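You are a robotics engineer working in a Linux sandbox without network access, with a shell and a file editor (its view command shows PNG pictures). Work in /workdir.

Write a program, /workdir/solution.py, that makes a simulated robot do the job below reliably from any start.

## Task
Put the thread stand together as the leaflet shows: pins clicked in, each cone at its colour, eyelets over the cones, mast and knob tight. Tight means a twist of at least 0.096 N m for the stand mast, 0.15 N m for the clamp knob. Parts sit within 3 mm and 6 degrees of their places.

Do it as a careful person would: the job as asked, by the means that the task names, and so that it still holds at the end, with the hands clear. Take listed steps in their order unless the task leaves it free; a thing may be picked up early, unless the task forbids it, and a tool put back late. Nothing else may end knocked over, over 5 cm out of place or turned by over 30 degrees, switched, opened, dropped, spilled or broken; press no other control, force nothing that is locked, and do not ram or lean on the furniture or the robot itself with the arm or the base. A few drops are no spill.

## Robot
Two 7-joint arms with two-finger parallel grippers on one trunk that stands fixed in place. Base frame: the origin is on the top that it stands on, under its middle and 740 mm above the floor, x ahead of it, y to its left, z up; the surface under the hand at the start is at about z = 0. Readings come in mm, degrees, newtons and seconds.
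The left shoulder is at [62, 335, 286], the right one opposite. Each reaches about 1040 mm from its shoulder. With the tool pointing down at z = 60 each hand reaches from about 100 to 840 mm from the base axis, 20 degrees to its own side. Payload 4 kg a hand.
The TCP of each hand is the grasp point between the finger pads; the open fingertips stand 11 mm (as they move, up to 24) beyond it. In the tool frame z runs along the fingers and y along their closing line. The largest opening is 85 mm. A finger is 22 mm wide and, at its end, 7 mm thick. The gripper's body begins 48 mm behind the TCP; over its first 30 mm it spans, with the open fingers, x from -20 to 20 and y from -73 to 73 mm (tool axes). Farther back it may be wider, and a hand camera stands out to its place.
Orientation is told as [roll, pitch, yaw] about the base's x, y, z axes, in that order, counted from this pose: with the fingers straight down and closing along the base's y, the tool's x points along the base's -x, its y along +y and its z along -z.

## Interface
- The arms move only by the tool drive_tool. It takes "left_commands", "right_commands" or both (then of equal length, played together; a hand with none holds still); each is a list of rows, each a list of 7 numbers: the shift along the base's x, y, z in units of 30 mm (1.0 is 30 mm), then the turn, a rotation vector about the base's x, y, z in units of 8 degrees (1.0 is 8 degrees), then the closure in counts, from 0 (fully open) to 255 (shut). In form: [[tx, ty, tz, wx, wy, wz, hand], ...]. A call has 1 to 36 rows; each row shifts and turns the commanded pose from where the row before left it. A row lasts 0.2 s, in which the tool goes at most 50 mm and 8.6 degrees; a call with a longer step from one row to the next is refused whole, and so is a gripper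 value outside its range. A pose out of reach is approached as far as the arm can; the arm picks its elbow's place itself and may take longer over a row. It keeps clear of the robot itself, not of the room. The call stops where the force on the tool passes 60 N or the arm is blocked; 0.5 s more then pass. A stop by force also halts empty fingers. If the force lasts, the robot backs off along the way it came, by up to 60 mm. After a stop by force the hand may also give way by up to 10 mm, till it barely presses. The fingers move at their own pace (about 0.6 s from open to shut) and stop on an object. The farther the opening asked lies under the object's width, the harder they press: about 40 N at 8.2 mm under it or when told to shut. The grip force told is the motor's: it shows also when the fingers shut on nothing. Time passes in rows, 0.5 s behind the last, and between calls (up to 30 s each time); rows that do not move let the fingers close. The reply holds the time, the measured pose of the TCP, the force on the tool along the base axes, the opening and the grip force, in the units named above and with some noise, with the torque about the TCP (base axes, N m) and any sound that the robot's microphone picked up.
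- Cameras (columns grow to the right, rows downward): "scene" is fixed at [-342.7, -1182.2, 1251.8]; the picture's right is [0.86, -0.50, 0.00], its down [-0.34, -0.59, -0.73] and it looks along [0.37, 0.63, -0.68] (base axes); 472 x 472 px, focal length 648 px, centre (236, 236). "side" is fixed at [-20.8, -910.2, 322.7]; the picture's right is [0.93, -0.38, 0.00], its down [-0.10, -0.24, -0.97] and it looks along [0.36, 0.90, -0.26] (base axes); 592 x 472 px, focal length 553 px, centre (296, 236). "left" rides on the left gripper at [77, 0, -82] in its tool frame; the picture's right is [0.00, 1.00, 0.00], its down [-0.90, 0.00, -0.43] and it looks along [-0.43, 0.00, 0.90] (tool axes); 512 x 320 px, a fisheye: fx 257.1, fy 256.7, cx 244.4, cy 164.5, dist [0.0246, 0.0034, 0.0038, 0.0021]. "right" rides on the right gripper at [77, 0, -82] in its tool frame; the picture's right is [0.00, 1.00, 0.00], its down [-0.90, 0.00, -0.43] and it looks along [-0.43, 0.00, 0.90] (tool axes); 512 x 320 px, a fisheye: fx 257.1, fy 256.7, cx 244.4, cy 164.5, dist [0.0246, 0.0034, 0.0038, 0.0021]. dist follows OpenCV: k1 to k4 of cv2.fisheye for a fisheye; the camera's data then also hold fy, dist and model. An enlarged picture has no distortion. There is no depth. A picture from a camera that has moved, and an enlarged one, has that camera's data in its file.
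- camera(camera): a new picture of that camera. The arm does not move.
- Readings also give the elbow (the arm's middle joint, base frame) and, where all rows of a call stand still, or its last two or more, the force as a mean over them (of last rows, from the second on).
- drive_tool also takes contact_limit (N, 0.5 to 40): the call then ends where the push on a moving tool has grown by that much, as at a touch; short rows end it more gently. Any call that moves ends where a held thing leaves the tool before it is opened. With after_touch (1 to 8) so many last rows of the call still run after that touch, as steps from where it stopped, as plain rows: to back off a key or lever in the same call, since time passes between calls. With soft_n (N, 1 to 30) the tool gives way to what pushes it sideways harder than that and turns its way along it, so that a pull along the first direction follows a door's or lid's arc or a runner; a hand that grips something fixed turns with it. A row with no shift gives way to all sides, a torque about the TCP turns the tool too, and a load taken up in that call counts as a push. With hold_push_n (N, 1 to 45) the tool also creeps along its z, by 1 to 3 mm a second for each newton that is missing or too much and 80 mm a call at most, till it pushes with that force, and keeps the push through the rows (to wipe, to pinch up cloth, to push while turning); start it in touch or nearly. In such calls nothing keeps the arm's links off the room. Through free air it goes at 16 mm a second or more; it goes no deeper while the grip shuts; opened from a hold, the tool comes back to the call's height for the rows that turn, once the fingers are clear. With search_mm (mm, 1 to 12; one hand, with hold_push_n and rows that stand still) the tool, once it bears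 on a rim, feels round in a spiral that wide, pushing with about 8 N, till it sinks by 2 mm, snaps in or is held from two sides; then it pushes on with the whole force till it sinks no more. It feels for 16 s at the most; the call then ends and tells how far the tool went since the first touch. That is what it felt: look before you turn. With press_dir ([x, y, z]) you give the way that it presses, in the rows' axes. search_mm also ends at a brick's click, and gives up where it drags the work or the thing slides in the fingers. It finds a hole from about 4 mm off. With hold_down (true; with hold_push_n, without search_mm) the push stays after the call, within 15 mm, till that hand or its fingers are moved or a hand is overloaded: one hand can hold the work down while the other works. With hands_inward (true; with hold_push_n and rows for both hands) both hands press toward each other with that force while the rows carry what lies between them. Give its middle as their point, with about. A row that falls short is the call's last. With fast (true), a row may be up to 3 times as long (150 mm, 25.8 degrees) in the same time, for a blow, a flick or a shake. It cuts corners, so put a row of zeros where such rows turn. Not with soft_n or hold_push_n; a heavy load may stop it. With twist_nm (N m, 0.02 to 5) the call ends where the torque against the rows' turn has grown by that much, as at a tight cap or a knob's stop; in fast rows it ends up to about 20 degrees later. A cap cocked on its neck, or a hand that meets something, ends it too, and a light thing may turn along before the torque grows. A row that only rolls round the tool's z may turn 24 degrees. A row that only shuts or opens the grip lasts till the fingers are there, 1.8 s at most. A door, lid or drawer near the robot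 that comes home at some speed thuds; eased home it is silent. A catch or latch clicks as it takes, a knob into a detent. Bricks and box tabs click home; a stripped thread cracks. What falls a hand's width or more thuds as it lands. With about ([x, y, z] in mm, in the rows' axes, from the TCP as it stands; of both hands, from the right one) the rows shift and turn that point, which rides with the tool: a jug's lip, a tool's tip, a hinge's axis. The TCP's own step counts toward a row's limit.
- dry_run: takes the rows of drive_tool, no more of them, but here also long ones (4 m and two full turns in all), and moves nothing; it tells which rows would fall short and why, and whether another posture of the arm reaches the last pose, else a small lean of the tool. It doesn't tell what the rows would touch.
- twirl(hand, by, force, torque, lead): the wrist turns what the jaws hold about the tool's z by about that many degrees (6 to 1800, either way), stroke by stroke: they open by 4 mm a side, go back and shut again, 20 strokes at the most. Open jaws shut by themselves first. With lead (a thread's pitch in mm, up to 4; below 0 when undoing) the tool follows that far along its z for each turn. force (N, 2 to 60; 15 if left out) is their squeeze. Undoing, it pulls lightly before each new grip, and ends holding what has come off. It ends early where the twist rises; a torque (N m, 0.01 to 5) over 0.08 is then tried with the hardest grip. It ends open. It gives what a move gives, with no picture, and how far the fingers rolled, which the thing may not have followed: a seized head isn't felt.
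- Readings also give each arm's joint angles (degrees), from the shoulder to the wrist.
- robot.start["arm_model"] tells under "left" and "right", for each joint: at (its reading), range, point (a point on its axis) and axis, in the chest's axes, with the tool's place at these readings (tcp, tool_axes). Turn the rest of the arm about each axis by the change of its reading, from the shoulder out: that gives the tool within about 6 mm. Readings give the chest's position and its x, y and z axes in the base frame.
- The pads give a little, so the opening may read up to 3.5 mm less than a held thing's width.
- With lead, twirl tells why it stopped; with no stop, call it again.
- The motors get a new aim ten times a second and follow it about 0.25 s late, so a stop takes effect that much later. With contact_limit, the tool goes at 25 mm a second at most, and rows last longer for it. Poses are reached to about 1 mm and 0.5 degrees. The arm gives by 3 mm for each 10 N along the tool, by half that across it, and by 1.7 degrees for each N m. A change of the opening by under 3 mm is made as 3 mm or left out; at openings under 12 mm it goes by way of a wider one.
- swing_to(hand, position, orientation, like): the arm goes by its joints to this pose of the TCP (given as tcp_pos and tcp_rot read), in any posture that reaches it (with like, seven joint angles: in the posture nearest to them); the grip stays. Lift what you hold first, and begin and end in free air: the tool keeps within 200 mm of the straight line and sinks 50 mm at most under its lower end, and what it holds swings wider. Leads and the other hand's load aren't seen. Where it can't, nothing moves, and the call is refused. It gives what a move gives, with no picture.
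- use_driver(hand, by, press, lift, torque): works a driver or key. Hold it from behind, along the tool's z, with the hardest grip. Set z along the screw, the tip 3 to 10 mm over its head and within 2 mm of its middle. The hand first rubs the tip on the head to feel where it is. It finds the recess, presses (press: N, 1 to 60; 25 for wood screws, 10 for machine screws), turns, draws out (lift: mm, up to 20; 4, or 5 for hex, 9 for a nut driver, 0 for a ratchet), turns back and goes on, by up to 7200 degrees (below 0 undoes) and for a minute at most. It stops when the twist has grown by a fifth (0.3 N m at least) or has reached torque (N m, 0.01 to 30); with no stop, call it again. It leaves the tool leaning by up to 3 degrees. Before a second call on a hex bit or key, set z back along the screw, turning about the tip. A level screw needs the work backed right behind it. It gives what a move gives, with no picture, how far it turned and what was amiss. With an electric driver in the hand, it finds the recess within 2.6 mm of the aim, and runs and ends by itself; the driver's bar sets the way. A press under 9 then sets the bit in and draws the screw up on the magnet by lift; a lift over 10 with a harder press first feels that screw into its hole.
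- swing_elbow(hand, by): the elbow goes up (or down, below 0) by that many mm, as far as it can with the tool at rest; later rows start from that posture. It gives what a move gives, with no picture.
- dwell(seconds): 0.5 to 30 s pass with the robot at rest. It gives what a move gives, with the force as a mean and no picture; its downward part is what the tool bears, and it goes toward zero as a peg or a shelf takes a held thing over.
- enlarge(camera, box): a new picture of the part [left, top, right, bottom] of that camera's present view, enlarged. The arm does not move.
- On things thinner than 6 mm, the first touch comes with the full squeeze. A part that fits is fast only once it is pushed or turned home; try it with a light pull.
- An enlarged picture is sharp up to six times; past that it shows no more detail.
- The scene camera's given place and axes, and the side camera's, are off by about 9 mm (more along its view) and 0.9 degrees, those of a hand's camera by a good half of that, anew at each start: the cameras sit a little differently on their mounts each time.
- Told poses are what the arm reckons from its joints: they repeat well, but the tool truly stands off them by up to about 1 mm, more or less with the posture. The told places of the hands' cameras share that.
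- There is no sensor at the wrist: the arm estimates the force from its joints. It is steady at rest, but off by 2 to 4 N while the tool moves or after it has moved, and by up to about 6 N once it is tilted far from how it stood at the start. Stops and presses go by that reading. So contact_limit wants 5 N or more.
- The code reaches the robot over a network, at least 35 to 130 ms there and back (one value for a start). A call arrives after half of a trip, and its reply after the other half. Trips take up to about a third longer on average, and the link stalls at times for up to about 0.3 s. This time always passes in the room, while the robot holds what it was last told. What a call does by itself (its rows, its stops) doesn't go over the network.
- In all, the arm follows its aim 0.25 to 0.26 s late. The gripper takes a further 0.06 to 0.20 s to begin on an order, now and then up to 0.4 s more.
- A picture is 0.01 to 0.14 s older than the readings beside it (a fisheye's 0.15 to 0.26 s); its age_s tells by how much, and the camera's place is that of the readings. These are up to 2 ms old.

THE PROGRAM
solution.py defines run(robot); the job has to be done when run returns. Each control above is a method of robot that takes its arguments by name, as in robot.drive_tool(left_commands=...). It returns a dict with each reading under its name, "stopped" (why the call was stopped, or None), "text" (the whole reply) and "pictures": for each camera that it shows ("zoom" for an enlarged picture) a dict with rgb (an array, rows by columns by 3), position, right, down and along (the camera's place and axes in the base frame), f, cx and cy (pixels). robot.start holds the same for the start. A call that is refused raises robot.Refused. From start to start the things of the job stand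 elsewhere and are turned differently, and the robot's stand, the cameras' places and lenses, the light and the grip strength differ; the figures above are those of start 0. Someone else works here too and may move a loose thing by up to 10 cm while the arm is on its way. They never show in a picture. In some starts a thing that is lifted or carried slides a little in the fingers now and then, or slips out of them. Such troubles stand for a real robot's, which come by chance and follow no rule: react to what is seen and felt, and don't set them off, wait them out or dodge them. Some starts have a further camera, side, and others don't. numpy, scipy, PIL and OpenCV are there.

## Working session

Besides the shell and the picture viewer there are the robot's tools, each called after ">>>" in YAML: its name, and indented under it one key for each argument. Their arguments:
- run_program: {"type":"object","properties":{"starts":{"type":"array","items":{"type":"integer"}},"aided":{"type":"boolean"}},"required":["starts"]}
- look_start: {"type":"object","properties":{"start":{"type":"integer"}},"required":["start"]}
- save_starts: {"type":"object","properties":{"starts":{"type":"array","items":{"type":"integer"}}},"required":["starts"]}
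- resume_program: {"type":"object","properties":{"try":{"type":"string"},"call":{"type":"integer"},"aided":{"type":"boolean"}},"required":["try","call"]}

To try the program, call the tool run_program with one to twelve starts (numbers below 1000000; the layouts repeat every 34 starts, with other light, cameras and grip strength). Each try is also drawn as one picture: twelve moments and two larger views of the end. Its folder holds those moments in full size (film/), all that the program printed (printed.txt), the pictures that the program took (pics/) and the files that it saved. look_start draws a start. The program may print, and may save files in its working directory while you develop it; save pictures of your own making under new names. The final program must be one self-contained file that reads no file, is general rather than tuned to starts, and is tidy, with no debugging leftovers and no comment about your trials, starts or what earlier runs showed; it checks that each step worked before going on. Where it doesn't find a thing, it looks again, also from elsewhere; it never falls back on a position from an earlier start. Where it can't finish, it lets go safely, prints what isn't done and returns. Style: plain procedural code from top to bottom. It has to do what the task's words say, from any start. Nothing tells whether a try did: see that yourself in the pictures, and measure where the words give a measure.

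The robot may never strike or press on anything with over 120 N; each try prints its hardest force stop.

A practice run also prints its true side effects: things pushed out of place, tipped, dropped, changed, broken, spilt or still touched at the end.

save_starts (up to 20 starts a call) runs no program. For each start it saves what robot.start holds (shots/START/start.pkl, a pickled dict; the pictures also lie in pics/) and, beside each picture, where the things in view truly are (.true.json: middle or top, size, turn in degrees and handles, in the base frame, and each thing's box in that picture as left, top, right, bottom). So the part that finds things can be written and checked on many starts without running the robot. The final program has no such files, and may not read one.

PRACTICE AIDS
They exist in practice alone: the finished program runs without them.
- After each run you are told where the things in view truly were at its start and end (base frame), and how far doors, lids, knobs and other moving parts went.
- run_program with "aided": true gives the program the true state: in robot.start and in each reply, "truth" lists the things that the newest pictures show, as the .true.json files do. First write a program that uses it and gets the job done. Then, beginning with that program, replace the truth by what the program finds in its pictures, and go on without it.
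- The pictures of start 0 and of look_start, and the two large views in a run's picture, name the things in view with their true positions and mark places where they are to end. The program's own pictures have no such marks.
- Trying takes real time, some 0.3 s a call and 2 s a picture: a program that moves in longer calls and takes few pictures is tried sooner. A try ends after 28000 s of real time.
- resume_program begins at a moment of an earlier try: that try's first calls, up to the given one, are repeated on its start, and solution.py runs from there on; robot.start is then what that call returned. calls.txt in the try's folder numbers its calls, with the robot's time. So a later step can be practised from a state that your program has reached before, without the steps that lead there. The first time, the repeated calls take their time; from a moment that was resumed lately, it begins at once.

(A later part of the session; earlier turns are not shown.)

>>> run_program:
  starts: [8,10,23,30,2,3,4,7]
  aided: true

```text
start 8: the program ran to its end; ended at 745 s after 548 calls; force stops 0; side effects: none; picture: runs/029_start8/film.png
truly, at the start (base frame, mm): stand base middle [335.0, -20.0, 17.0], turned -90.0 degrees; felt pad middle [549.0, -305.0, 5.0], turned 81.0 degrees; cone insert middle [341.0, 472.0, 22.0], turned -48.0 degrees; thread cone middle [452.0, 392.0, 54.0], turned 85.0 degrees; felt pad middle [187.0, -46.0, 5.0], turned -68.0 degrees; cone insert middle [235.0, 379.0, 22.0], turned 176.0 degrees; thread cone middle [470.0, 212.0, 54.0], turned 50.0 degrees; felt pad middle [427.0, -355.0, 5.0], turned 138.0 degrees; cone insert middle [172.0, 292.0, 22.0], turned -95.0 degrees; thread cone middle [333.0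, 357.0, 54.0], turned 10.0 degrees; felt pad middle [255.0, -246.0, 5.0], turned -129.0 degrees; cone insert middle [229.0, 208.0, 22.0], turned 134.0 degrees; thread cone middle [569.0, 279.0, 54.0], turned -34.0 degrees; guide bar middle [459.0, -1.0, 5.0], turned -88.0 degrees; spool pin middle [495.0, -210.0, 56.0], turned 0.0 degrees; spool pin middle [495.0, -255.0, 56.0], turned 0.0 degrees
truly, at the end (base frame, mm): stand base middle [335.0, -20.0, 17.0], turned -90.0 degrees; felt pad middle [321.0, 20.0, 25.0], turned 137.0 degrees; cone insert middle [341.0, 472.0, 22.0], turned -48.0 degrees; thread cone middle [452.0, 392.0, 54.0], turned 85.0 degrees; felt pad middle [613.0, -428.0, 5.0], turned -109.0 degrees; cone insert middle [235.0, 379.0, 22.0], turned 176.0 degrees; thread cone middle [470.0, 212.0, 54.0], turned 50.0 degrees; felt pad middle [431.0, -359.0, 5.0], turned 134.0 degrees; cone insert middle [172.0, 292.0, 22.0], turned -95.0 degrees; thread cone middle [333.0, 357.0, 54.0], turned 10.0 degrees; felt pad middle [254.0, -246.0, 5.0], turned -131.0 degrees; cone insert middle [229.0, 208.0, 22.0], turned 134.0 degrees; thread cone middle [569.0, 279.0, 54.0], turned -34.0 degrees; guide bar middle [459.0, -1.0, 5.0], turned -88.0 degrees; spool pin middle [320.0, 20.0, 55.0], turned -30.0 degrees; spool pin middle [495.0, -255.0, 56.0], turned 0.0 degrees
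ng, thing = min(((*plan(job, thing, goal), thing) for thing in parts if thing["on"]), key=lambda entry: entry[0])
                                       ~~~^^^^^^^^^^^^^^^^^^^^^^^^^^^^^^^^^^^^^^^^^^^^^^^^^^^^^^^^^^^^^^^^^^^^^^^^^^^^^^^^^^^^^^^^^^^^^^^^^^
ValueError: min() iterable argument is empty
 real 787

start 10: the program ran to its end; ended at 815 s after 563 calls; force stops 0; side effects: none; picture: runs/029_start10/film.png
truly, at the start (base frame, mm): stand base middle [331.0, -148.0, 17.0], turned -84.0 degrees; felt pad middle [149.0, -441.0, 5.0], turned -158.0 degrees; cone insert middle [169.0, 23.0, 22.0], turned -70.0 degrees; thread cone middle [553.0, 324.0, 54.0], turned 42.0 degrees; felt pad middle [183.0, -338.0, 5.0], turned -57.0 degrees; cone insert middle [279.0, 151.0, 22.0], turned 101.0 degrees; thread cone middle [468.0, 105.0, 54.0], turned 0.0 degrees; felt pad middle [602.0, -423.0, 5.0], turned 27.0 degrees; cone insert middle [171.0, -119.0, 22.0], turned -50.0 degrees; thread cone middle [326.0, 345.0, 54.0], turned 132.0 degrees; felt pad middle [304.0, -462.0, 5.0], turned -151.0 degrees; cone insert middle [250.0, 290.0, 22.0], turned -89.0 degrees; thread cone middle [432.0, 203.0, 54.0], turned -110.0 degrees; guide bar middle [467.0, -74.0, 5.0], turned -92.0 degrees; spool pin middle [495.0, -310.0, 56.0], turned 0.0 degrees; spool pin middle [495.0, -355.0, 56.0], turned 0.0 degrees
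truly, at the end (base frame, mm): stand base middle [331.0, -148.0, 17.0], turned -84.0 degrees; felt pad middle [314.0, -110.0, 25.0], turned -80.0 degrees; cone insert middle [169.0, 23.0, 22.0], turned -70.0 degrees; thread cone middle [553.0, 324.0, 54.0], turned 42.0 degrees; felt pad middle [455.0, 403.0, 5.0], turned -15.0 degrees; cone insert middle [279.0, 151.0, 22.0], turned 101.0 degrees; thread cone middle [468.0, 105.0, 54.0], turned 0.0 degrees; felt pad middle [602.0, -423.0, 5.0], turned 27.0 degrees; cone insert middle [171.0, -119.0, 22.0], turned -50.0 degrees; thread cone middle [326.0, 345.0, 54.0], turned 132.0 degrees; felt pad middle [266.0, -149.0, 20.0], turned -41.0 degrees; cone insert middle [250.0, 290.0, 22.0], turned -89.0 degrees; thread cone middle [432.0, 203.0, 54.0], turned -110.0 degrees; guide bar middle [467.0, -74.0, 5.0], turned -92.0 degrees; spool pin middle [495.0, -310.0, 56.0], turned 0.0 degrees; spool pin middle [313.0, -110.0, 55.0], turned 126.0 degrees
the pad is not where it was; ng, thing = min(((*plan(job, thing, goal), thing) for thing in parts if thing["on"]), key=lambda entry: entry[0])
                                       ~~~^^^^^^^^^^^^^^^^^^^^^^^^^^^^^^^^^^^^^^^^^^^^^^^^^^^^^^^^^^^^^^^^^^^^^^^^^^^^^^^^^^^^^^^^^^^^^^^^^^
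ValueError: min() iterable argument is empty
 real 808

start 23: the program ran to its end; ended at 761 s after 570 calls; force stops 0; side effects: none; picture: runs/029_start23/film.png
truly, at the start (base frame, mm): stand base middle [345.0, -7.0, 17.0], turned -91.0 degrees; felt pad middle [188.0, 5.0, 5.0], turned -91.0 degrees; cone insert middle [283.0, 214.0, 22.0], turned -142.0 degrees; thread cone middle [407.0, 536.0, 54.0], turned -4.0 degrees; felt pad middle [411.0, -449.0, 5.0], turned -81.0 degrees; cone insert middle [528.0, 337.0, 22.0], turned 51.0 degrees; thread cone middle [430.0, 256.0, 54.0], turned -50.0 degrees; felt pad middle [267.0, -431.0, 5.0], turned 111.0 degrees; cone insert middle [228.0, 368.0, 22.0], turned 89.0 degrees; thread cone middle [260.0, 293.0, 54.0], turned -19.0 degrees; felt pad middle [568.0, -351.0, 5.0], turned 58.0 degrees; cone insert middle [189.0, 131.0, 22.0], turned 150.0 degrees; thread cone middle [336.0, 392.0, 54.0], turned -7.0 degrees; guide bar middle [474.0, 66.0, 5.0], turned -91.0 degrees; spool pin middle [495.0, -160.0, 56.0], turned 0.0 degrees; spool pin middle [495.0, -205.0, 56.0], turned 0.0 degrees
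truly, at the end (base frame, mm): stand base middle [345.0, -7.0, 17.0], turned -91.0 degrees; felt pad middle [587.0, 524.0, 5.0], turned 49.0 degrees; cone insert middle [283.0, 214.0, 22.0], turned -142.0 degrees; thread cone middle [407.0, 536.0, 54.0], turned -4.0 degrees; felt pad middle [410.0, -449.0, 5.0], turned -81.0 degrees; cone insert middle [528.0, 337.0, 22.0], turned 51.0 degrees; thread cone middle [430.0, 256.0, 54.0], turned -50.0 degrees; felt pad middle [267.0, -431.0, 5.0], turned 111.0 degrees; cone insert middle [228.0, 368.0, 22.0], turned 89.0 degrees; thread cone middle [260.0, 293.0, 54.0], turned -19.0 degrees; felt pad middle [568.0, -351.0, 5.0], turned 58.0 degrees; cone insert middle [189.0, 131.0, 22.0], turned 150.0 degrees; thread cone middle [336.0, 392.0, 54.0], turned -7.0 degrees; guide bar middle [474.0, 66.0, 5.0], turned -91.0 degrees; spool pin middle [332.0, 34.0, 55.0], turned -31.0 degrees; spool pin middle [495.0, -205.0, 56.0], turned 0.0 degrees
 real 780

start 30: the program ran to its end; ended at 666 s after 510 calls; force stops 0; side effects: none; picture: runs/029_start30/film.png
truly, at the start (base frame, mm): stand base middle [347.0, -127.0, 17.0], turned -91.0 degrees; felt pad middle [220.0, -240.0, 5.0], turned -124.0 degrees; cone insert middle [532.0, 122.0, 22.0], turned 65.0 degrees; thread cone middle [346.0, 351.0, 54.0], turned -70.0 degrees; felt pad middle [323.0, -464.0, 5.0], turned -17.0 degrees; cone insert middle [142.0, 233.0, 22.0], turned 160.0 degrees; thread cone middle [416.0, 110.0, 54.0], turned -79.0 degrees; felt pad middle [373.0, -374.0, 5.0], turned -81.0 degrees; cone insert middle [438.0, 322.0, 22.0], turned -88.0 degrees; thread cone middle [241.0, 180.0, 54.0],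 turned 28.0 degrees; felt pad middle [300.0, -621.0, 5.0], turned -109.0 degrees; cone insert middle [243.0, -13.0, 22.0], turned 4.0 degrees; thread cone middle [380.0, 192.0, 54.0], turned -104.0 degrees; guide bar middle [464.0, -100.0, 5.0], turned -90.0 degrees; spool pin middle [495.0, -310.0, 56.0], turned 0.0 degrees; spool pin middle [495.0, -355.0, 56.0], turned 0.0 degrees
truly, at the end (base frame, mm): stand base middle [347.0, -127.0, 17.0], turned -91.0 degrees; felt pad middle [220.0, -240.0, 5.0], turned -124.0 degrees; cone insert middle [532.0, 122.0, 22.0], turned 65.0 degrees; thread cone middle [346.0, 351.0, 54.0], turned -70.0 degrees; felt pad middle [322.0, -464.0, 5.0], turned -19.0 degrees; cone insert middle [142.0, 233.0, 22.0], turned 160.0 degrees; thread cone middle [416.0, 110.0, 54.0], turned -79.0 degrees; felt pad middle [397.0, -614.0, 5.0], turned -128.0 degrees; cone insert middle [438.0, 322.0, 22.0], turned -88.0 degrees; thread cone middle [241.0, 180.0, 54.0], turned 28.0 degrees; felt pad middle [334.0, -88.0, 25.0], turned -34.0 degrees; cone insert middle [243.0, -13.0, 22.0], turned 4.0 degrees; thread cone middle [380.0, 192.0, 54.0], turned -104.0 degrees; guide bar middle [464.0, -100.0, 5.0], turned -90.0 degrees; spool pin middle [495.0, -310.0, 56.0], turned 0.0 degrees; spool pin middle [334.0, -88.0, 55.0], turned 134.0 degrees
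 real 735

start 2: the program ran to its end; ended at 938 s after 675 calls; force stops 0; side effects: none; picture: runs/029_start2/film.png
truly, at the start (base frame, mm): stand base middle [335.0, 80.0, 17.0], turned -90.0 degrees; felt pad middle [290.0, -293.0, 5.0], turned -124.0 degrees; cone insert middle [204.0, 188.0, 22.0], turned -39.0 degrees; thread cone middle [366.0, 535.0, 54.0], turned 103.0 degrees; felt pad middle [625.0, -297.0, 5.0], turned 156.0 degrees; cone insert middle [154.0, 277.0, 22.0], turned 62.0 degrees; thread cone middle [366.0, 306.0, 54.0], turned 84.0 degrees; felt pad middle [354.0, -183.0, 5.0], turned -168.0 degrees; cone insert middle [196.0, 123.0, 22.0], turned -46.0 degrees; thread cone middle [163.0, 434.0, 54.0], turned -14.0 degrees; felt pad middle [285.0, -439.0, 5.0], turned -68.0 degrees; cone insert middle [280.0, 294.0, 22.0], turned 51.0 degrees; thread cone middle [476.0, 302.0, 54.0], turned 166.0 degrees; guide bar middle [470.0, 108.0, 5.0], turned -87.0 degrees; spool pin middle [495.0, -110.0, 56.0], turned 0.0 degrees; spool pin middle [495.0, -155.0, 56.0], turned 0.0 degrees
truly, at the end (base frame, mm): stand base middle [335.0, 80.0, 17.0], turned -90.0 degrees; felt pad middle [290.0, -292.0, 5.0], turned -125.0 degrees; cone insert middle [204.0, 188.0, 22.0], turned -39.0 degrees; thread cone middle [366.0, 535.0, 54.0], turned 103.0 degrees; felt pad middle [367.0, 174.0, 49.0], turned 33.0 degrees; cone insert middle [154.0, 277.0, 22.0], turned 62.0 degrees; thread cone middle [366.0, 306.0, 54.0], turned 84.0 degrees; felt pad middle [550.0, 508.0, 5.0], turned -76.0 degrees; cone insert middle [196.0, 123.0, 22.0], turned -46.0 degrees; thread cone middle [163.0, 434.0, 54.0], turned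 -14.0 degrees; felt pad middle [619.0, -330.0, 5.0], turned -34.0 degrees; cone insert middle [280.0, 294.0, 22.0], turned 51.0 degrees; thread cone middle [476.0, 302.0, 54.0], turned 166.0 degrees; guide bar middle [470.0, 108.0, 5.0], turned -87.0 degrees; spool pin middle [322.0, 121.0, 55.0], turned -30.0 degrees; spool pin middle [495.0, -155.0, 56.0], turned 0.0 degrees
the pad is not where it was real 961

start 3: the program ran to its end; ended at 985 s after 698 calls; force stops 0; side effects: none; picture: runs/029_start3/film.png
truly, at the start (base frame, mm): stand base middle [333.0, -21.0, 17.0], turned -91.0 degrees; felt pad middle [270.0, -363.0, 5.0], turned 56.0 degrees; cone insert middle [166.0, 115.0, 22.0], turned -168.0 degrees; thread cone middle [460.0, 515.0, 54.0], turned -154.0 degrees; felt pad middle [406.0, -267.0, 5.0], turned 120.0 degrees; cone insert middle [190.0, 347.0, 22.0], turned -64.0 degrees; thread cone middle [457.0, 182.0, 54.0], turned -89.0 degrees; felt pad middle [675.0, -408.0, 5.0], turned 36.0 degrees; cone insert middle [201.0, 248.0, 22.0], turned -8.0 degrees; thread cone middle [275.0, 447.0, 54.0], turned 72.0 degrees; felt pad middle [136.0, -58.0, 5.0], turned 132.0 degrees; cone insert middle [405.0, 415.0, 22.0], turned 35.0 degrees; thread cone middle [421.0, 285.0, 54.0], turned -147.0 degrees; guide bar middle [461.0, 6.0, 5.0], turned -87.0 degrees; spool pin middle [495.0, -210.0, 56.0], turned 0.0 degrees; spool pin middle [495.0, -255.0, 56.0], turned 0.0 degrees
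truly, at the end (base frame, mm): stand base middle [333.0, -21.0, 17.0], turned -91.0 degrees; felt pad middle [289.0, -33.0, 25.0], turned 164.0 degrees; cone insert middle [166.0, 115.0, 22.0], turned -168.0 degrees; thread cone middle [460.0, 515.0, 54.0], turned -154.0 degrees; felt pad middle [413.0, -261.0, 5.0], turned 122.0 degrees; cone insert middle [190.0, 347.0, 22.0], turned -64.0 degrees; thread cone middle [457.0, 182.0, 54.0], turned -89.0 degrees; felt pad middle [321.0, 53.0, 25.0], turned 164.0 degrees; cone insert middle [201.0, 248.0, 22.0], turned -8.0 degrees; thread cone middle [275.0, 447.0, 54.0], turned 72.0 degrees; felt pad middle [374.0, -274.0, 11.0], turned 174.0 degrees; cone insert middle [405.0, 415.0, 22.0], turned 35.0 degrees; thread cone middle [421.0, 285.0, 54.0], turned -147.0 degrees; guide bar middle [461.0, 6.0, 5.0], turned -87.0 degrees; spool pin middle [319.0, 20.0, 55.0], turned -31.0 degrees; spool pin middle [495.0, -255.0, 56.0], turned 0.0 degrees
the pad is not where it was; ng, thing = min(((*plan(job, thing, goal), thing) for thing in parts if thing["on"]), key=lambda entry: entry[0])
                                       ~~~^^^^^^^^^^^^^^^^^^^^^^^^^^^^^^^^^^^^^^^^^^^^^^^^^^^^^^^^^^^^^^^^^^^^^^^^^^^^^^^^^^^^^^^^^^^^^^^^^^
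ValueError: min() iterable argument is empty
 real 1009

start 4: the program ran to its end; ended at 704 s after 535 calls; force stops 0; side effects: ts pad1 is still touched; picture: runs/029_start4/film.png
truly, at the start (base frame, mm): stand base middle [304.0, 101.0, 17.0], turned -78.0 degrees; felt pad middle [387.0, -127.0, 5.0], turned -77.0 degrees; cone insert middle [606.0, 329.0, 22.0], turned 113.0 degrees; thread cone middle [506.0, 515.0, 54.0], turned 61.0 degrees; felt pad middle [364.0, -243.0, 5.0], turned 33.0 degrees; cone insert middle [479.0, 409.0, 22.0], turned -65.0 degrees; thread cone middle [467.0, 245.0, 54.0], turned -5.0 degrees; felt pad middle [149.0, -385.0, 5.0], turned -172.0 degrees; cone insert middle [219.0, 345.0, 22.0], turned 115.0 degrees; thread cone middle [302.0, 494.0, 54.0], turned -104.0 degrees; felt pad middle [413.0, -363.0, 5.0], turned -154.0 degrees; cone insert middle [539.0, 332.0, 22.0], turned 60.0 degrees; thread cone middle [418.0, 338.0, 54.0], turned -10.0 degrees; guide bar middle [470.0, 64.0, 5.0], turned 82.0 degrees; spool pin middle [495.0, -160.0, 56.0], turned 0.0 degrees; spool pin middle [495.0, -205.0, 56.0], turned 0.0 degrees
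truly, at the end (base frame, mm): stand base middle [304.0, 101.0, 17.0], turned -78.0 degrees; felt pad middle [405.0, 530.0, 5.0], turned 19.0 degrees; cone insert middle [606.0, 329.0, 22.0], turned 113.0 degrees; thread cone middle [506.0, 515.0, 54.0], turned 61.0 degrees; felt pad middle [283.0, 136.0, 117.0], turned 74.0 degrees; cone insert middle [479.0, 409.0, 22.0], turned -65.0 degrees; thread cone middle [467.0, 245.0, 54.0], turned -5.0 degrees; felt pad middle [149.0, -385.0, 5.0], turned -172.0 degrees; cone insert middle [219.0, 345.0, 22.0], turned 115.0 degrees; thread cone middle [302.0, 494.0, 54.0], turned -104.0 degrees; felt pad middle [413.0, -363.0, 5.0], turned -154.0 degrees; cone insert middle [539.0, 332.0, 22.0], turned 60.0 degrees; thread cone middle [418.0, 338.0, 54.0], turned -10.0 degrees; guide bar middle [470.0, 64.0, 5.0], turned 82.0 degrees; spool pin middle [283.0, 137.0, 55.0], turned -18.0 degrees; spool pin middle [495.0, -205.0, 56.0], turned 0.0 degrees
 real 761

start 7: the program ran to its end; ended at 702 s after 447 calls; force stops 0; side effects: none; picture: runs/029_start7/film.png
truly, at the start (base frame, mm): stand base middle [326.0, 104.0, 17.0], turned -93.0 degrees; felt pad middle [655.0, -180.0, 5.0], turned -49.0 degrees; cone insert middle [194.0, 106.0, 22.0], turned -103.0 degrees; thread cone middle [468.0, 556.0, 54.0], turned -145.0 degrees; felt pad middle [276.0, -294.0, 5.0], turned -166.0 degrees; cone insert middle [161.0, 180.0, 22.0], turned -170.0 degrees; thread cone middle [461.0, 332.0, 54.0], turned -4.0 degrees; felt pad middle [296.0, -138.0, 5.0], turned 114.0 degrees; cone insert middle [263.0, 343.0, 22.0], turned 104.0 degrees; thread cone middle [227.0, 494.0, 54.0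], turned -95.0 degrees; felt pad middle [153.0, -12.0, 5.0], turned -90.0 degrees; cone insert middle [312.0, 424.0, 22.0], turned -64.0 degrees; thread cone middle [522.0, 429.0, 54.0], turned 123.0 degrees; guide bar middle [489.0, 100.0, 5.0], turned -88.0 degrees; spool pin middle [495.0, -110.0, 56.0], turned 0.0 degrees; spool pin middle [495.0, -155.0, 56.0], turned 0.0 degrees
truly, at the end (base frame, mm): stand base middle [326.0, 104.0, 17.0], turned -93.0 degrees; felt pad middle [603.0, -154.0, 5.0], turned -51.0 degrees; cone insert middle [194.0, 106.0, 22.0], turned -103.0 degrees; thread cone middle [468.0, 556.0, 54.0], turned -145.0 degrees; felt pad middle [368.0, 585.0, 5.0], turned -68.0 degrees; cone insert middle [161.0, 180.0, 22.0], turned -170.0 degrees; thread cone middle [461.0, 332.0, 54.0], turned -4.0 degrees; felt pad middle [281.0, 163.0, 25.0], turned 135.0 degrees; cone insert middle [263.0, 343.0, 22.0], turned 104.0 degrees; thread cone middle [227.0, 494.0, 54.0], turned -95.0 degrees; felt pad middle [303.0, 90.0, 25.0], turned 120.0 degrees; cone insert middle [312.0, 424.0, 22.0], turned -64.0 degrees; thread cone middle [522.0, 429.0, 54.0], turned 123.0 degrees; guide bar middle [489.0, 100.0, 5.0], turned -88.0 degrees; spool pin middle [314.0, 145.0, 55.0], turned -33.0 degrees; spool pin middle [495.0, -155.0, 56.0], turned 0.0 degrees
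the pad is not where it was; ng, thing = min(((*plan(job, thing, goal), thing) for thing in parts if thing["on"]), key=lambda entry: entry[0])
                                       ~~~^^^^^^^^^^^^^^^^^^^^^^^^^^^^^^^^^^^^^^^^^^^^^^^^^^^^^^^^^^^^^^^^^^^^^^^^^^^^^^^^^^^^^^^^^^^^^^^^^^
ValueError: min() iterable argument is empty
 real 679
```

```bash
cd /workdir && for s in 8 10 23 30 2 3 4 7; do echo == $s; W=150 dev/L 029_start$s | grep -E "TRIAL|LOST|AIR|TABLE|PRINT" | sed -E 's/^\[[0-9]+ [0-9]+\] //' ; done | cut -c1-140
```

```text
== 8
G TABLE 54.5 54.8 1.8 
TRIAL r 54.8 (0, 0) real [0.2 -0.1] [0.1 -0.1] OK d [0.1 0. -0.1] t -0 s 0.99 | d [0.3 0. -0.4] t 0 s 0.96
TRIAL r 54.8 (0.5, 0) real [1.2 -0.4] [0.2 0. ] BAD d [0.1 0. -0.2] t -0 s 0.99 | d [2.4 0.1 -3.5] t 3 s 0.85
TRIAL r 54.8 (-0.5, 0) real [-0.8 -0. ] [-0.6 0.1] OK d [0.1 0. -0.1] t -0 s 0.99 | d [0.4 0.1 -0.7] t 0 s 0.89
TRIAL r 54.8 (0, 0.4) real [-0. 0.7] [-0.6 -0.3] BAD d [0.1 -0. -0.1] t -0 s 0.99 | d [3. 0.1 -4.4] t 4 s 0.82
TRIAL r 54.8 (0, -0.4) real [0.1 -0.8] [0.1 -0.7] BAD d [0. -0. 0.] t -0 s 0.99 | d [2.9 0. -4.2] t 4 s 0.80
TRIAL r 54.8 (0, 0) real [0.4 0.6] [0. 0.6] BAD d [0. -0. 0.] t -0 s 0.99 | d [2.8 0. -4. ] t 4 s 0.81
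TRIAL r 54.8 (1, 0) real [0.6 0.2] [1.4 -0.4] OK d [-0. -0. 0.1] t -1 s 0.99 | d [-0.3 -0. 0.4] t -1 s 0.80
TRIAL r 55.2 (-1, 0) real [-0.6 -0. ] [-0.8 -0.1] BAD d [0.5 0.2 0.4] t 22 s 0.56 | 
G TABLE 53.0 54.0 2.4 
TRIAL r 54.0 (0, 0) real [-0.1 -0.1] [0. 0.1] OK d [0. -0. -0.] t 0 s 0.98 | d [0.1 -0. -0.1] t 0 s 0.79
TRIAL r 54.0 (0, 0.8) real [0.2 0.5] [0.2 0.5] BAD d [0. -0. -0.] t -0 s 0.98 | d [3. 0.1 -4.4] t 4 s 0.78
TRIAL r 53.2 (0, -0.8) real [-0. -0.5] [0.2 -0.2] OK d [-0.3 -0.1 -0.2] t -1 s 0.97 | d [-0.9 -0.2 -1.8] t -6 s 0.91
G AIR 54.5 54.5 0.2 
TRIAL r 54.5 (0, 0) real [0.3 -0.3] [-0. -0.5] BAD d [0. 0. 0.] t 0 s 0.34 | 
LOST
G AIR 53.0 53.2 0.1 
TRIAL l 53.2 (0.7, 0.3) real [0.8 0.3] [0.8 0.1] BAD d [0. 0. 0.] t -0 s 0.36 | 
LOST
G AIR 54.5 54.5 0.0 
TRIAL r 54.5 (-0.7, -0.3) real [-0.7 -0.2] [-0.8 -0.2] BAD d [0. 0. 0.] t 0 s 0.32 | 
LOST
G TABLE 53.0 53.6 1.8 
TRIAL r 53.6 (0, 0) real [0.7 -0.2] [-0.2 -0.2] OK d [0.1 -0. -0.1] t 0 s 1.00 | d [0.2 0. -0.2] t 0 s 0.86
TRIAL r 62.8 (1.4, 0) real [1.9 -0.1] [1. -0.2] BAD d [-1.4 -0. -0.5] t -12 s 0.94 | 
LOST
== 10
PRINT the pad is not where it was
G TABLE 53.0 54.0 0.9 
TRIAL r 54.0 (0.5, 0) real [1. -0.7] [0.6 0.1] BAD d [0.1 0. -0.1] t -0 s 1.00 | d [3. 0.2 -4.4] t 4 s 0.83
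TRIAL r 54.0 (-0.5, 0) real [-1. 0.4] [0.1 -0.4] BAD d [0.1 0. -0.1] t -0 s 1.00 | d [2.1 0.2 -3.1] t 3 s 0.81
TRIAL r 54.0 (0, 0.4) real [-0.4 -0. ] [0.4 0.6] BAD d [0.1 0. -0.1] t -0 s 0.99 | d [2.7 0.2 -4. ] t 4 s 0.79
TRIAL r 54.0 (0, -0.4) real [0.2 0. ] [-0.8 -0.4] OK d [0. 0. -0.1] t -0 s 0.99 | d [-0.1 -0. 0.1] t -0 s 0.88
TRIAL r 54.0 (0, 0) real [0.2 0.1] [-0.6 -0.6] OK d [0. 0. 0.] t -0 s 1.00 | d [-0.2 -0. 0.4] t -0 s 0.85
TRIAL r 54.0 (1, 0) real [0.5 0.2] [2. 0.2] BAD d [0.1 0. -0.2] t -0 s 1.00 | d [2.9 0.2 -4.3] t 4 s 0.80
TRIAL r 52.8 (-1, 0) real [-0.8 0.1] [-1.5 0.2] BAD d [0. 0. 0.] t -0 s 0.47 | 
LOST
G AIR 54.5 54.4 0.1 
TRIAL l 54.4 (0, 0) real [0.2 0.1] [0.1 0.1] BAD d [0. 0. 0.] t -0 s 0.34 | 
LOST
G TABLE 53.0 54.0 1.4 
TRIAL r 54.0 (0, 0.8) real [0.2 0.8] [0.4 0.9] OK d [-0.1 0. -0.1] t -1 s 1.00 | d [-0.2 -0. 0.2] t -1 s 0.88
TRIAL r 54.0 (0, -0.8) real [0.5 -0.4] [0.2 -0.8] OK d [-0.3 -0. 0.1] t -2 s 1.00 | d [-0.1 0. -0.3] t -2 s 0.89
TRIAL r 54.0 (0, 0) real [-0.4 0.6] [0.7 -0.3] OK d [-0.1 0. -0.1] t -1 s 1.00 | d [-0. 0. -0.2] t -1 s 0.82
TRIAL r 52.8 (0.7, 0.3) real [0.4 0.1] [1.6 0.8] BAD d [0. 0. 0.] t -0 s 0.49 | 
LOST
G TABLE 53.0 54.0 2.7 
TRIAL l 54.0 (-0.7, -0.3) real [-0.4 -1.1] [-1.1 -0.2] BAD d [0.4 -0.1 -2.1] t 2 s 0.85 | d [1.3 -0.2 -11.9] t 6 s 0.74
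G AIR 53.0 53.2 0.0 
TRIAL l 53.2 (0, 0) real [-0.1 -0.4] [-0.2 -0.1] BAD d [0. 0. 0.] t 0 s 0.35 | 
LOST
== 23
G AIR 53.0 52.4 0.1 
TRIAL r 52.4 (0, 0) real [0.5 -0.7] [0.3 0.5] BAD d [0. 0. 0.] t -0 s 0.39 | 
LOST
G TABLE 54.5 54.8 0.8 
TRIAL l 54.8 (0.5, 0) real [0.6 -0.1] [0.6 -0.1] OK d [-0.1 0. -0.3] t -1 s 0.96 | d [0.2 -0. -0.6] t -1 s 0.96
TRIAL l 54.8 (-0.5, 0) real [-0.3 -0.2] [-0.2 -0.2] OK d [0.1 -0. -0.1] t 0 s 0.95 | d [0.9 -0.1 -1.3] t 1 s 0.90
TRIAL l 54.8 (0, 0.4) real [-0.1 0.3] [-0.1 0.3] OK d [0.1 -0. -0.1] t -0 s 0.96 | d [0.9 -0.1 -1.3] t 1 s 0.93
TRIAL l 54.8 (0, -0.4) real [0.3 0.2] [0.3 -0.7] BAD d [-0.1 -0. 0. ] t -1 s 0.96 | d [1.6 -0.1 -2.4] t 2 s 0.83
TRIAL l 54.8 (0, 0) real [0.5 -0.4] [-0.5 0.3] OK d [0.1 -0. -0.1] t -0 s 0.97 | d [-0.2 0. 0.3] t -0 s 0.86
TRIAL l 54.8 (1, 0) real [0.7 0.2] [0.9 0.4] OK d [0. 0. -0.1] t -1 s 0.95 | d [-0.1 0. 0. ] t -1 s 0.90
TRIAL l 54.8 (-1, 0) real [-0.9 0.1] [-0.7 0.1] OK d [0.4 -0. -0.2] t 3 s 0.96 | d [0.6 0. -0.5] t 3 s 0.93
TRIAL l 54.8 (0, 0) real [-0.3 -0.3] [0.3 0. ] OK d [-0. 0. -0.1] t -1 s 0.97 | d [-0.2 0.1 0.2] t -1 s 0.86
TRIAL l 54.8 (0, 0.8) real [-0.7 0.3] [0.3 1.2] OK d [0.1 0. -0.1] t 0 s 0.95 | d [0.7 -0.1 -0.9] t 1 s 0.90
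TRIAL l 54.8 (0, -0.8) real [0.2 -0.7] [0.5 -0.7] BAD d [-0.1 -0. -2.9] t -0 s 0.95 | 
G TABLE 54.5 55.2 0.9 
TRIAL l 55.2 (0, 0) real [0.5 -0.2] [0.5 0.1] OK d [0.1 -0. -0.3] t -1 s 0.96 | d [0.4 -0. -0.7] t -0 s 0.89
TRIAL l 55.2 (0.7, 0.3) real [0.9 0.2] [0.6 0.4] OK d [0. -0. -0.2] t -1 s 0.97 | d [1.3 -0.1 -2.1] t 1 s 0.90
TRIAL l 55.2 (-0.7, -0.3) real [-0.3 -0.2] [-0.8 0.3] OK d [0.3 -0. -0.3] t 1 s 0.96 | d [0.2 -0.1 -0.2] t 1 s 0.96
TRIAL l 55.2 (0, 0) real [0.1 -0.4] [-0.2 -0.4] OK d [-0. -0. -0.2] t -1 s 0.97 | d [1.2 -0.1 -1.9] t 1 s 0.92
TRIAL l 55.2 (1.4, 0) real [1.6 0.1] [1.9 0.1] BAD d [-1. 0. -0.2] t -11 s 0.96 | 
G TABLE 54.5 54.8 1.0 
TRIAL l 54.8 (-1.4, 0) real [-1.6 0.3] [-1.4 -0.5] OK d [0.9 0. -0.6] t 8 s 0.97 | d [1.2 -0.1 -1.1] t 7 s 0.94
G AIR 54.5 54.5 0.1 
TRIAL l 54.5 (0, 0) real [0.2 -0.2] [-0.2 -0. ] BAD d [0. 0. 0.] t 0 s 0.34 | 
LOST
== 30
G AIR 53.0 52.8 0.1 
TRIAL r 52.8 (0, 0) real [0.2 -0. ] [-0.1 0.3] BAD d [0. 0. 0.] t 0 s 0.36 | 
LOST
G TABLE 54.5 54.4 1.8 
TRIAL r 54.8 (0.5, 0) real [0.5 -0.2] [0.3 -0. ] BAD d [0.1 0. -0.1] t 0 s 0.98 | d [2. 0. -3.2] t 3 s 0.82
TRIAL r 54.4 (-0.5, 0) real [-0.6 0.1] [-0. -0.9] OK d [0.1 -0. -0.1] t 0 s 0.98 | d [0.7 -0. -1. ] t 1 s 0.91
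TRIAL r 54.4 (0, 0.4) real [0.3 0. ] [0.5 0. ] BAD d [0.1 -0. -0.1] t 0 s 0.98 | d [2. 0. -3.] t 3 s 0.82
TRIAL r 54.4 (0, -0.4) real [0.6 -0.6] [-0.8 -0.5] BAD d [0.1 -0. -0.1] t 0 s 0.98 | d [3. 0. -4.6] t 5 s 0.78
TRIAL r 54.4 (0, 0) real [0. -0.1] [0. 0.2] BAD d [0.1 -0. -0.1] t -0 s 0.98 | d [2.3 -0. -3.6] t 3 s 0.83
TRIAL r 54.4 (1, 0) real [0.8 -0.1] [1.3 -0.2] BAD d [0. -0. -0.2] t -1 s 0.97 | d [2.6 -0. -4.2] t 3 s 0.83
TRIAL r 54.4 (-1, 0) real [-0.8 -0. ] [-1.2 -0.5] BAD d [0.4 -0.1 0.3] t 16 s 0.78 | 
G TABLE 53.0 53.6 2.1 
TRIAL r 53.6 (0, 0) real [-0.5 -0.1] [-0.2 -0.2] OK d [0.1 0. -0.2] t -0 s 0.98 | d [0.8 0. -1.2] t 1 s 0.93
TRIAL r 54.0 (0, 0.8) real [0.1 0.5] [0.3 0.6] OK d [0.1 0. -0.2] t -0 s 0.97 | d [0.9 0.1 -1.5] t 1 s 0.96
TRIAL r 53.6 (0, -0.8) real [0.3 -1.2] [-0.3 -0.6] OK d [0.1 0. -0.4] t -0 s 0.99 | d [0.6 0. -1.2] t 1 s 0.94
TRIAL r 53.6 (0, 0) real [0.1 -0.1] [-0.1 -0. ] BAD d [0.1 0. -0.3] t -0 s 0.98 | d [1.7 0.1 -2.7] t 2 s 0.85
TRIAL r 53.6 (0.7, 0.3) real [0.6 0.3] [0.9 0.4] BAD d [0.1 0.1 -0.3] t -0 s 0.99 | d [2.6 0.1 -4.1] t 4 s 0.83
TRIAL r 53.6 (-0.7, -0.3) real [-0.7 0.1] [-0.8 -0.2] OK d [0.2 0. -0.2] t -0 s 0.99 | d [1.3 0.1 -2.1] t 2 s 0.90
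TRIAL r 53.6 (0, 0) real [-0.5 -0.1] [0.2 0.1] BAD d [0.1 -0. -0.2] t -0 s 0.98 | d [2.8 0.1 -4.4] t 4 s 0.80
TRIAL r 53.6 (1.4, 0) real [1.1 0.1] [1.2 0. ] BAD d [0.1 0. -0.2] t -0 s 0.99 | d [3. 0. -4.8] t 5 s 0.83
TRIAL r 52.8 (-1.4, 0) real [-1.2 0.1] [-1.2 -0.3] BAD d [0. 0. 0.] t -0 s 0.35 | 
LOST
G AIR 53.0 53.2 0.1 
TRIAL r 53.2 (0, 0) real [-0.1 -0.3] [-0.2 -0.1] BAD d [0. 0. 0.] t -0 s 0.38 | 
LOST
== 2
G TABLE 54.5 55.2 1.4 
TRIAL l 55.6 (0, 0) real [0.1 -0.9] [0.2 0. ] BAD d [0.4 -0.1 -2.3] t 1 s 0.80 | d [0.4 -0.1 -2.3] t 1 s 0.54
G AIR 54.5 54.0 0.0 
TRIAL l 54.0 (0.5, 0) real [1.4 0.1] [0.2 0.5] BAD d [0. 0. 0.] t -0 s 0.34 | 
LOST
G AIR 53.0 53.2 0.1 
TRIAL l 52.8 (-0.5, 0) real [-0.5 0.4] [-0.6 -1. ] BAD d [0. 0. 0.] t -0 s 0.33 | 
LOST
G TABLE 54.5 55.6 1.7 
TRIAL r 55.6 (0, 0.4) real [-0.1 0.8] [-0. 0.8] OK d [0.1 0. -0.1] t 0 s 0.98 | d [0.3 0. -0.5] t 1 s 0.93
TRIAL r 55.6 (0, -0.4) real [0.1 -0.5] [0. -0.5] OK d [0.1 -0. -0.1] t 0 s 0.99 | d [1.2 -0. -1.8] t 2 s 0.84
TRIAL r 55.6 (0, 0) real [-0.7 0.4] [0.1 -0.5] BAD d [0. -0. -0.2] t 0 s 0.98 | d [2.2 -0. -3.4] t 3 s 0.82
TRIAL r 55.6 (1, 0) real [1.5 0.3] [1.5 -0.5] OK d [-0.1 0. -0.2] t -2 s 0.98 | d [-0.3 0. -0. ] t -2 s 0.82
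TRIAL r 55.2 (-1, 0) real [-1.1 -0.7] [-1.2 -0. ] BAD d [1.9 -0. -0.8] t 29 s 0.98 | 
G TABLE 54.5 55.6 1.5 
TRIAL r 55.2 (0, 0) real [0.3 0.5] [0.5 -0.4] BAD d [0.1 -0. -0.1] t -0 s 0.98 | d [3.2 0. -4.8] t 4 s 0.80
TRIAL r 55.2 (0, 0.8) real [0.3 0.6] [0.3 0.6] OK d [0.1 -0. -0.1] t -0 s 0.98 | d [0.1 0. -0.2] t -0 s 0.78
TRIAL r 54.3 (0, -0.8) real [0.2 -0.9] [0.2 -0.7] BAD d [0. 0. 0.] t -0 s 0.33 | 
LOST
PRINT the pad is not where it was
G TABLE 53.0 51.2 0.0 
TRIAL r 54.0 (0.7, 0.3) real [0.6 0.7] [0.6 0.9] OK d [0.1 -0. -0.1] t 0 s 0.98 | d [0.1 0. -0.1] t 0 s 0.81
TRIAL r 54.0 (-0.7, -0.3) real [-0.8 -1.3] [-0.9 -0. ] OK d [0.1 -0. -0.1] t 0 s 0.98 | d [0.2 0. -0.3] t 0 s 0.83
TRIAL r 54.0 (0, 0) real [-0.4 0.8] [0.8 -0.1] OK d [0.1 0. -0.1] t 0 s 0.98 | d [0.1 0. -0.2] t 0 s 0.82
TRIAL r 54.0 (1.4, 0) real [1.4 -0.2] [1.3 -0.3] OK d [0.1 -0. -0.2] t -0 s 0.98 | d [-0. 0. -0.1] t -0 s 0.79
TRIAL r 54.0 (-1.4, 0) real [-1.6 0.5] [-1.6 -0.5] BAD d [1.8 0.1 -1.3] t 17 s 0.72 | 
G AIR 54.5 54.9 0.1 
TRIAL r 54.9 (0, 0) real [0. 0.1] [0. 0.1] BAD d [0. 0. 0.] t -0 s 0.33 | 
LOST
== 3
PRINT the pad is not where it was
G TABLE 54.5 54.8 1.8 
TRIAL r 54.8 (0.5, 0) real [0.5 -0.1] [1. -0.3] BAD d [-1.6 -0.1 -1.3] t -19 s 0.91 | 
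G TABLE 53.0 53.7 2.2 
TRIAL r 53.7 (-0.5, 0) real [-0.8 -0.3] [0.1 -0.1] OK d [0.1 0. -0.1] t -0 s 0.99 | d [0.2 0. -0.3] t 0 s 0.82
TRIAL r 53.7 (0, 0.4) real [-0.4 0.8] [0.5 0.4] OK d [0.1 -0. -0.1] t -0 s 1.00 | d [-0.1 -0. 0.1] t -0 s 0.85
TRIAL r 53.7 (0, -0.4) real [-0. -0.9] [0.1 0.2] OK d [0.1 -0. -0.1] t -0 s 0.99 | d [-0.1 -0. 0.1] t -0 s 0.85
TRIAL r 53.7 (0, 0) real [0.2 0.1] [0.1 -0. ] OK d [0. 0. -0.] t -0 s 0.99 | d [-0.1 0. 0.1] t -0 s 0.81
TRIAL r 53.7 (1, 0) real [1.2 -0.1] [1.1 -0.2] BAD d [-1.3 -0.1 -1.4] t -15 s 0.99 | 
G TABLE 53.0 53.7 1.9 
TRIAL r 53.7 (-1, 0) real [-0.9 -0. ] [-1. 0.] BAD d [0. 0. -0.] t -0 s 0.99 | d [4.8 -0. -6.6] t 6 s 0.81
TRIAL r 53.7 (0, 0) real [0.3 0.3] [0.4 0.2] BAD d [0.1 0. -0.2] t -0 s 0.99 | d [3.1 0. -4.3] t 4 s 0.80
TRIAL r 53.7 (0, 0.8) real [0.3 0.5] [-1.1 1.4] OK d [0.1 0. -0.2] t -0 s 1.00 | d [-0.1 0. 0. ] t -0 s 0.86
TRIAL r 52.4 (0, -0.8) real [0.6 -0.5] [0. -0.9] BAD d [-0.2 -0.1 -1.5] t -3 s 0.90 | d [-0.2 -0.1 -1.5] t -3 s 0.52
LOST
G AIR 53.0 52.9 0.1 
TRIAL r 52.9 (0, 0) real [0.5 0.2] [0.4 -0.2] BAD d [0. 0. 0.] t 0 s 0.47 | 
LOST
G TABLE 54.5 55.6 1.7 
TRIAL r 54.8 (0.7, 0.3) real [0.7 0.5] [0.6 0.3] BAD d [0. 0. 0.] t 0 s 0.29 | 
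LOST
G TABLE 53.0 54.3 2.2 
TRIAL r 54.0 (-0.7, -0.3) real [-0.5 0.2] [-0.1 -0.8] BAD d [8.3 1.1 -14.9] t 38 s 0.55 | 
G TABLE 53.0 54.0 3.1 
TRIAL r 53.7 (0, 0) real [-0.2 -0.2] [-0.2 -0.1] OK d [0.1 0. -0.1] t -0 s 0.91 | d [-0.1 0. 0.2] t -0 s 0.76
TRIAL r 53.7 (1.4, 0) real [1.6 -0.4] [1.7 -0.5] BAD d [-2.7 -0. -3.4] t -37 s 0.80 | 
G AIR 53.0 52.9 0.0 
TRIAL r 52.9 (-1.4, 0) real [-1.8 0.1] [-1.5 0.1] BAD d [0. 0. 0.] t -0 s 0.40 | 
LOST
== 4
G TABLE 53.0 54.1 2.8 
TRIAL l 54.1 (0, 0) real [0.5 0.3] [-0.5 0.2] BAD d [0.2 0. -0.2] t 0 s 1.00 | d [1.6 0.1 -2.2] t 2 s 0.88
TRIAL l 54.1 (0.5, 0) real [0.4 0.1] [0.3 -0.1] OK d [0. 0. -0.1] t -0 s 1.00 | d [0.2 0. -0.2] t -0 s 0.79
TRIAL l 54.1 (-0.5, 0) real [-0.3 -0.4] [-1. 0.3] OK d [0.1 0. -0.1] t -0 s 1.00 | d [0.3 0. -0.5] t 0 s 0.85
TRIAL l 54.1 (0, 0.4) real [-0.1 0.6] [0.1 0.5] OK d [0. 0. -0.1] t -0 s 1.00 | d [0.3 0. -0.5] t 0 s 0.83
TRIAL l 54.1 (0, -0.4) real [0.1 -0.7] [0.1 -0.7] BAD d [0.1 0. -0.1] t -0 s 1.00 | d [3.3 0.1 -4.6] t 4 s 0.80
TRIAL l 54.1 (0, 0) real [0.2 0.6] [-0.2 -0.6] BAD d [0.1 0. -0.2] t -0 s 1.00 | d [2.9 0. -4.1] t 3 s 0.81
TRIAL l 54.1 (1, 0) real [0.4 0.4] [1.9 0.2] BAD d [0. 0. -0.1] t -0 s 1.00 | d [3.1 0.1 -4.4] t 4 s 0.80
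TRIAL l 54.1 (-1, 0) real [-1.4 0.8] [-1.2 0.8] BAD d [3. 0.1 -2.5] t 33 s 0.61 | 
G AIR 53.0 52.4 0.0 
TRIAL l 52.4 (0, 0) real [-0.3 -1. ] [-0.2 0.3] BAD d [0. 0. 0.] t -0 s 0.38 | 
LOST
G TABLE 54.5 55.1 1.4 
TRIAL r 55.1 (0, 0.8) real [0.1 0.7] [0.1 0.4] OK d [0.1 -0. -0.1] t 0 s 0.96 | d [0.9 -0. -1.3] t 1 s 0.93
TRIAL r 55.1 (0, -0.8) real [0.2 -1. ] [0.5 -1. ] BAD d [-0.2 -0.1 -1.7] t -1 s 0.83 | d [0.3 -0. -2.9] t 0 s 0.77
TRIAL r 55.1 (0, 0) real [0.4 -1.1] [0.1 0.4] BAD d [-0.1 -0.1 0.1] t -0 s 0.78 | d [2. -0. -3.1] t 3 s 0.71
TRIAL r 55.1 (0.7, 0.3) real [1. -0.6] [1.3 0.7] BAD d [-0.2 -0. -0.2] t -2 s 0.83 | d [1.8 0.1 -3.2] t 0 s 0.76
TRIAL r 55.1 (-0.7, -0.3) real [-0.4 0.8] [-1.2 -0.5] BAD d [0.1 -0. -0.2] t 0 s 0.84 | d [1.5 0.1 -2.3] t 2 s 0.75
TRIAL r 55.1 (0, 0) real [-0.3 -0.5] [-0.5 -0.6] OK d [0.1 -0. -0.2] t 0 s 0.83 | d [1.3 0.1 -2. ] t 2 s 0.78
TRIAL r 55.1 (1.4, 0) real [1.8 -0.7] [1.5 0.1] BAD d [-2.2 0.1 -0.2] t -16 s 0.94 | 
G TABLE 54.5 54.7 0.1 
TRIAL r 55.1 (-1.4, 0) real [-1.4 0.4] [-2. 0.3] BAD d [0.5 -0. -0.3] t 3 s 0.97 | d [1.8 -0.1 -2.1] t 4 s 0.87
TRIAL r 55.1 (0, 0) real [0.1 -0. ] [0.1 0.1] OK d [-0. 0. 0.1] t -0 s 0.96 | d [0. -0. -0.1] t -0 s 0.79
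== 7
G TABLE 54.5 54.8 1.7 
TRIAL l 54.8 (0, 0) real [0.1 -0.6] [-0.3 0.5] OK d [-0.7 0.1 -1.2] t -8 s 0.90 | d [-1.2 -0.1 -0.3] t -8 s 0.82
G TABLE 54.5 55.2 2.0 
TRIAL l 54.8 (0.5, 0) real [0.1 -0.7] [0.6 -0.3] BAD d [0. 0. 0.] t -0 s 0.39 | 
LOST
PRINT the pad is not where it was
G TABLE 53.0 53.7 1.9 
TRIAL l 53.9 (0, 0.4) real [0.2 0.7] [0.4 -0.1] BAD d [-0.4 0.1 -0.7] t -1 s 0.85 | d [-0.3 -0. -9.3] t -16 s 0.84
G AIR 54.5 54.3 0.0 
TRIAL l 54.3 (0, -0.4) real [-1.1 -0.4] [0.1 -0.5] BAD d [0. 0. 0.] t -0 s 0.44 | 
LOST
G AIR 53.0 52.8 0.1 
TRIAL r 52.8 (0, 0) real [0.7 0.3] [0.1 0.2] BAD d [0. 0. 0.] t 0 s 0.38 | 
LOST
G TABLE 53.0 53.7 3.0 
TRIAL l 52.8 (1, 0) real [1. -0.] [1.3 0.3] BAD d [0.1 0.1 -1.7] t -1 s 0.76 | d [0.1 0.1 -1.7] t -1 s 0.41
LOST
```

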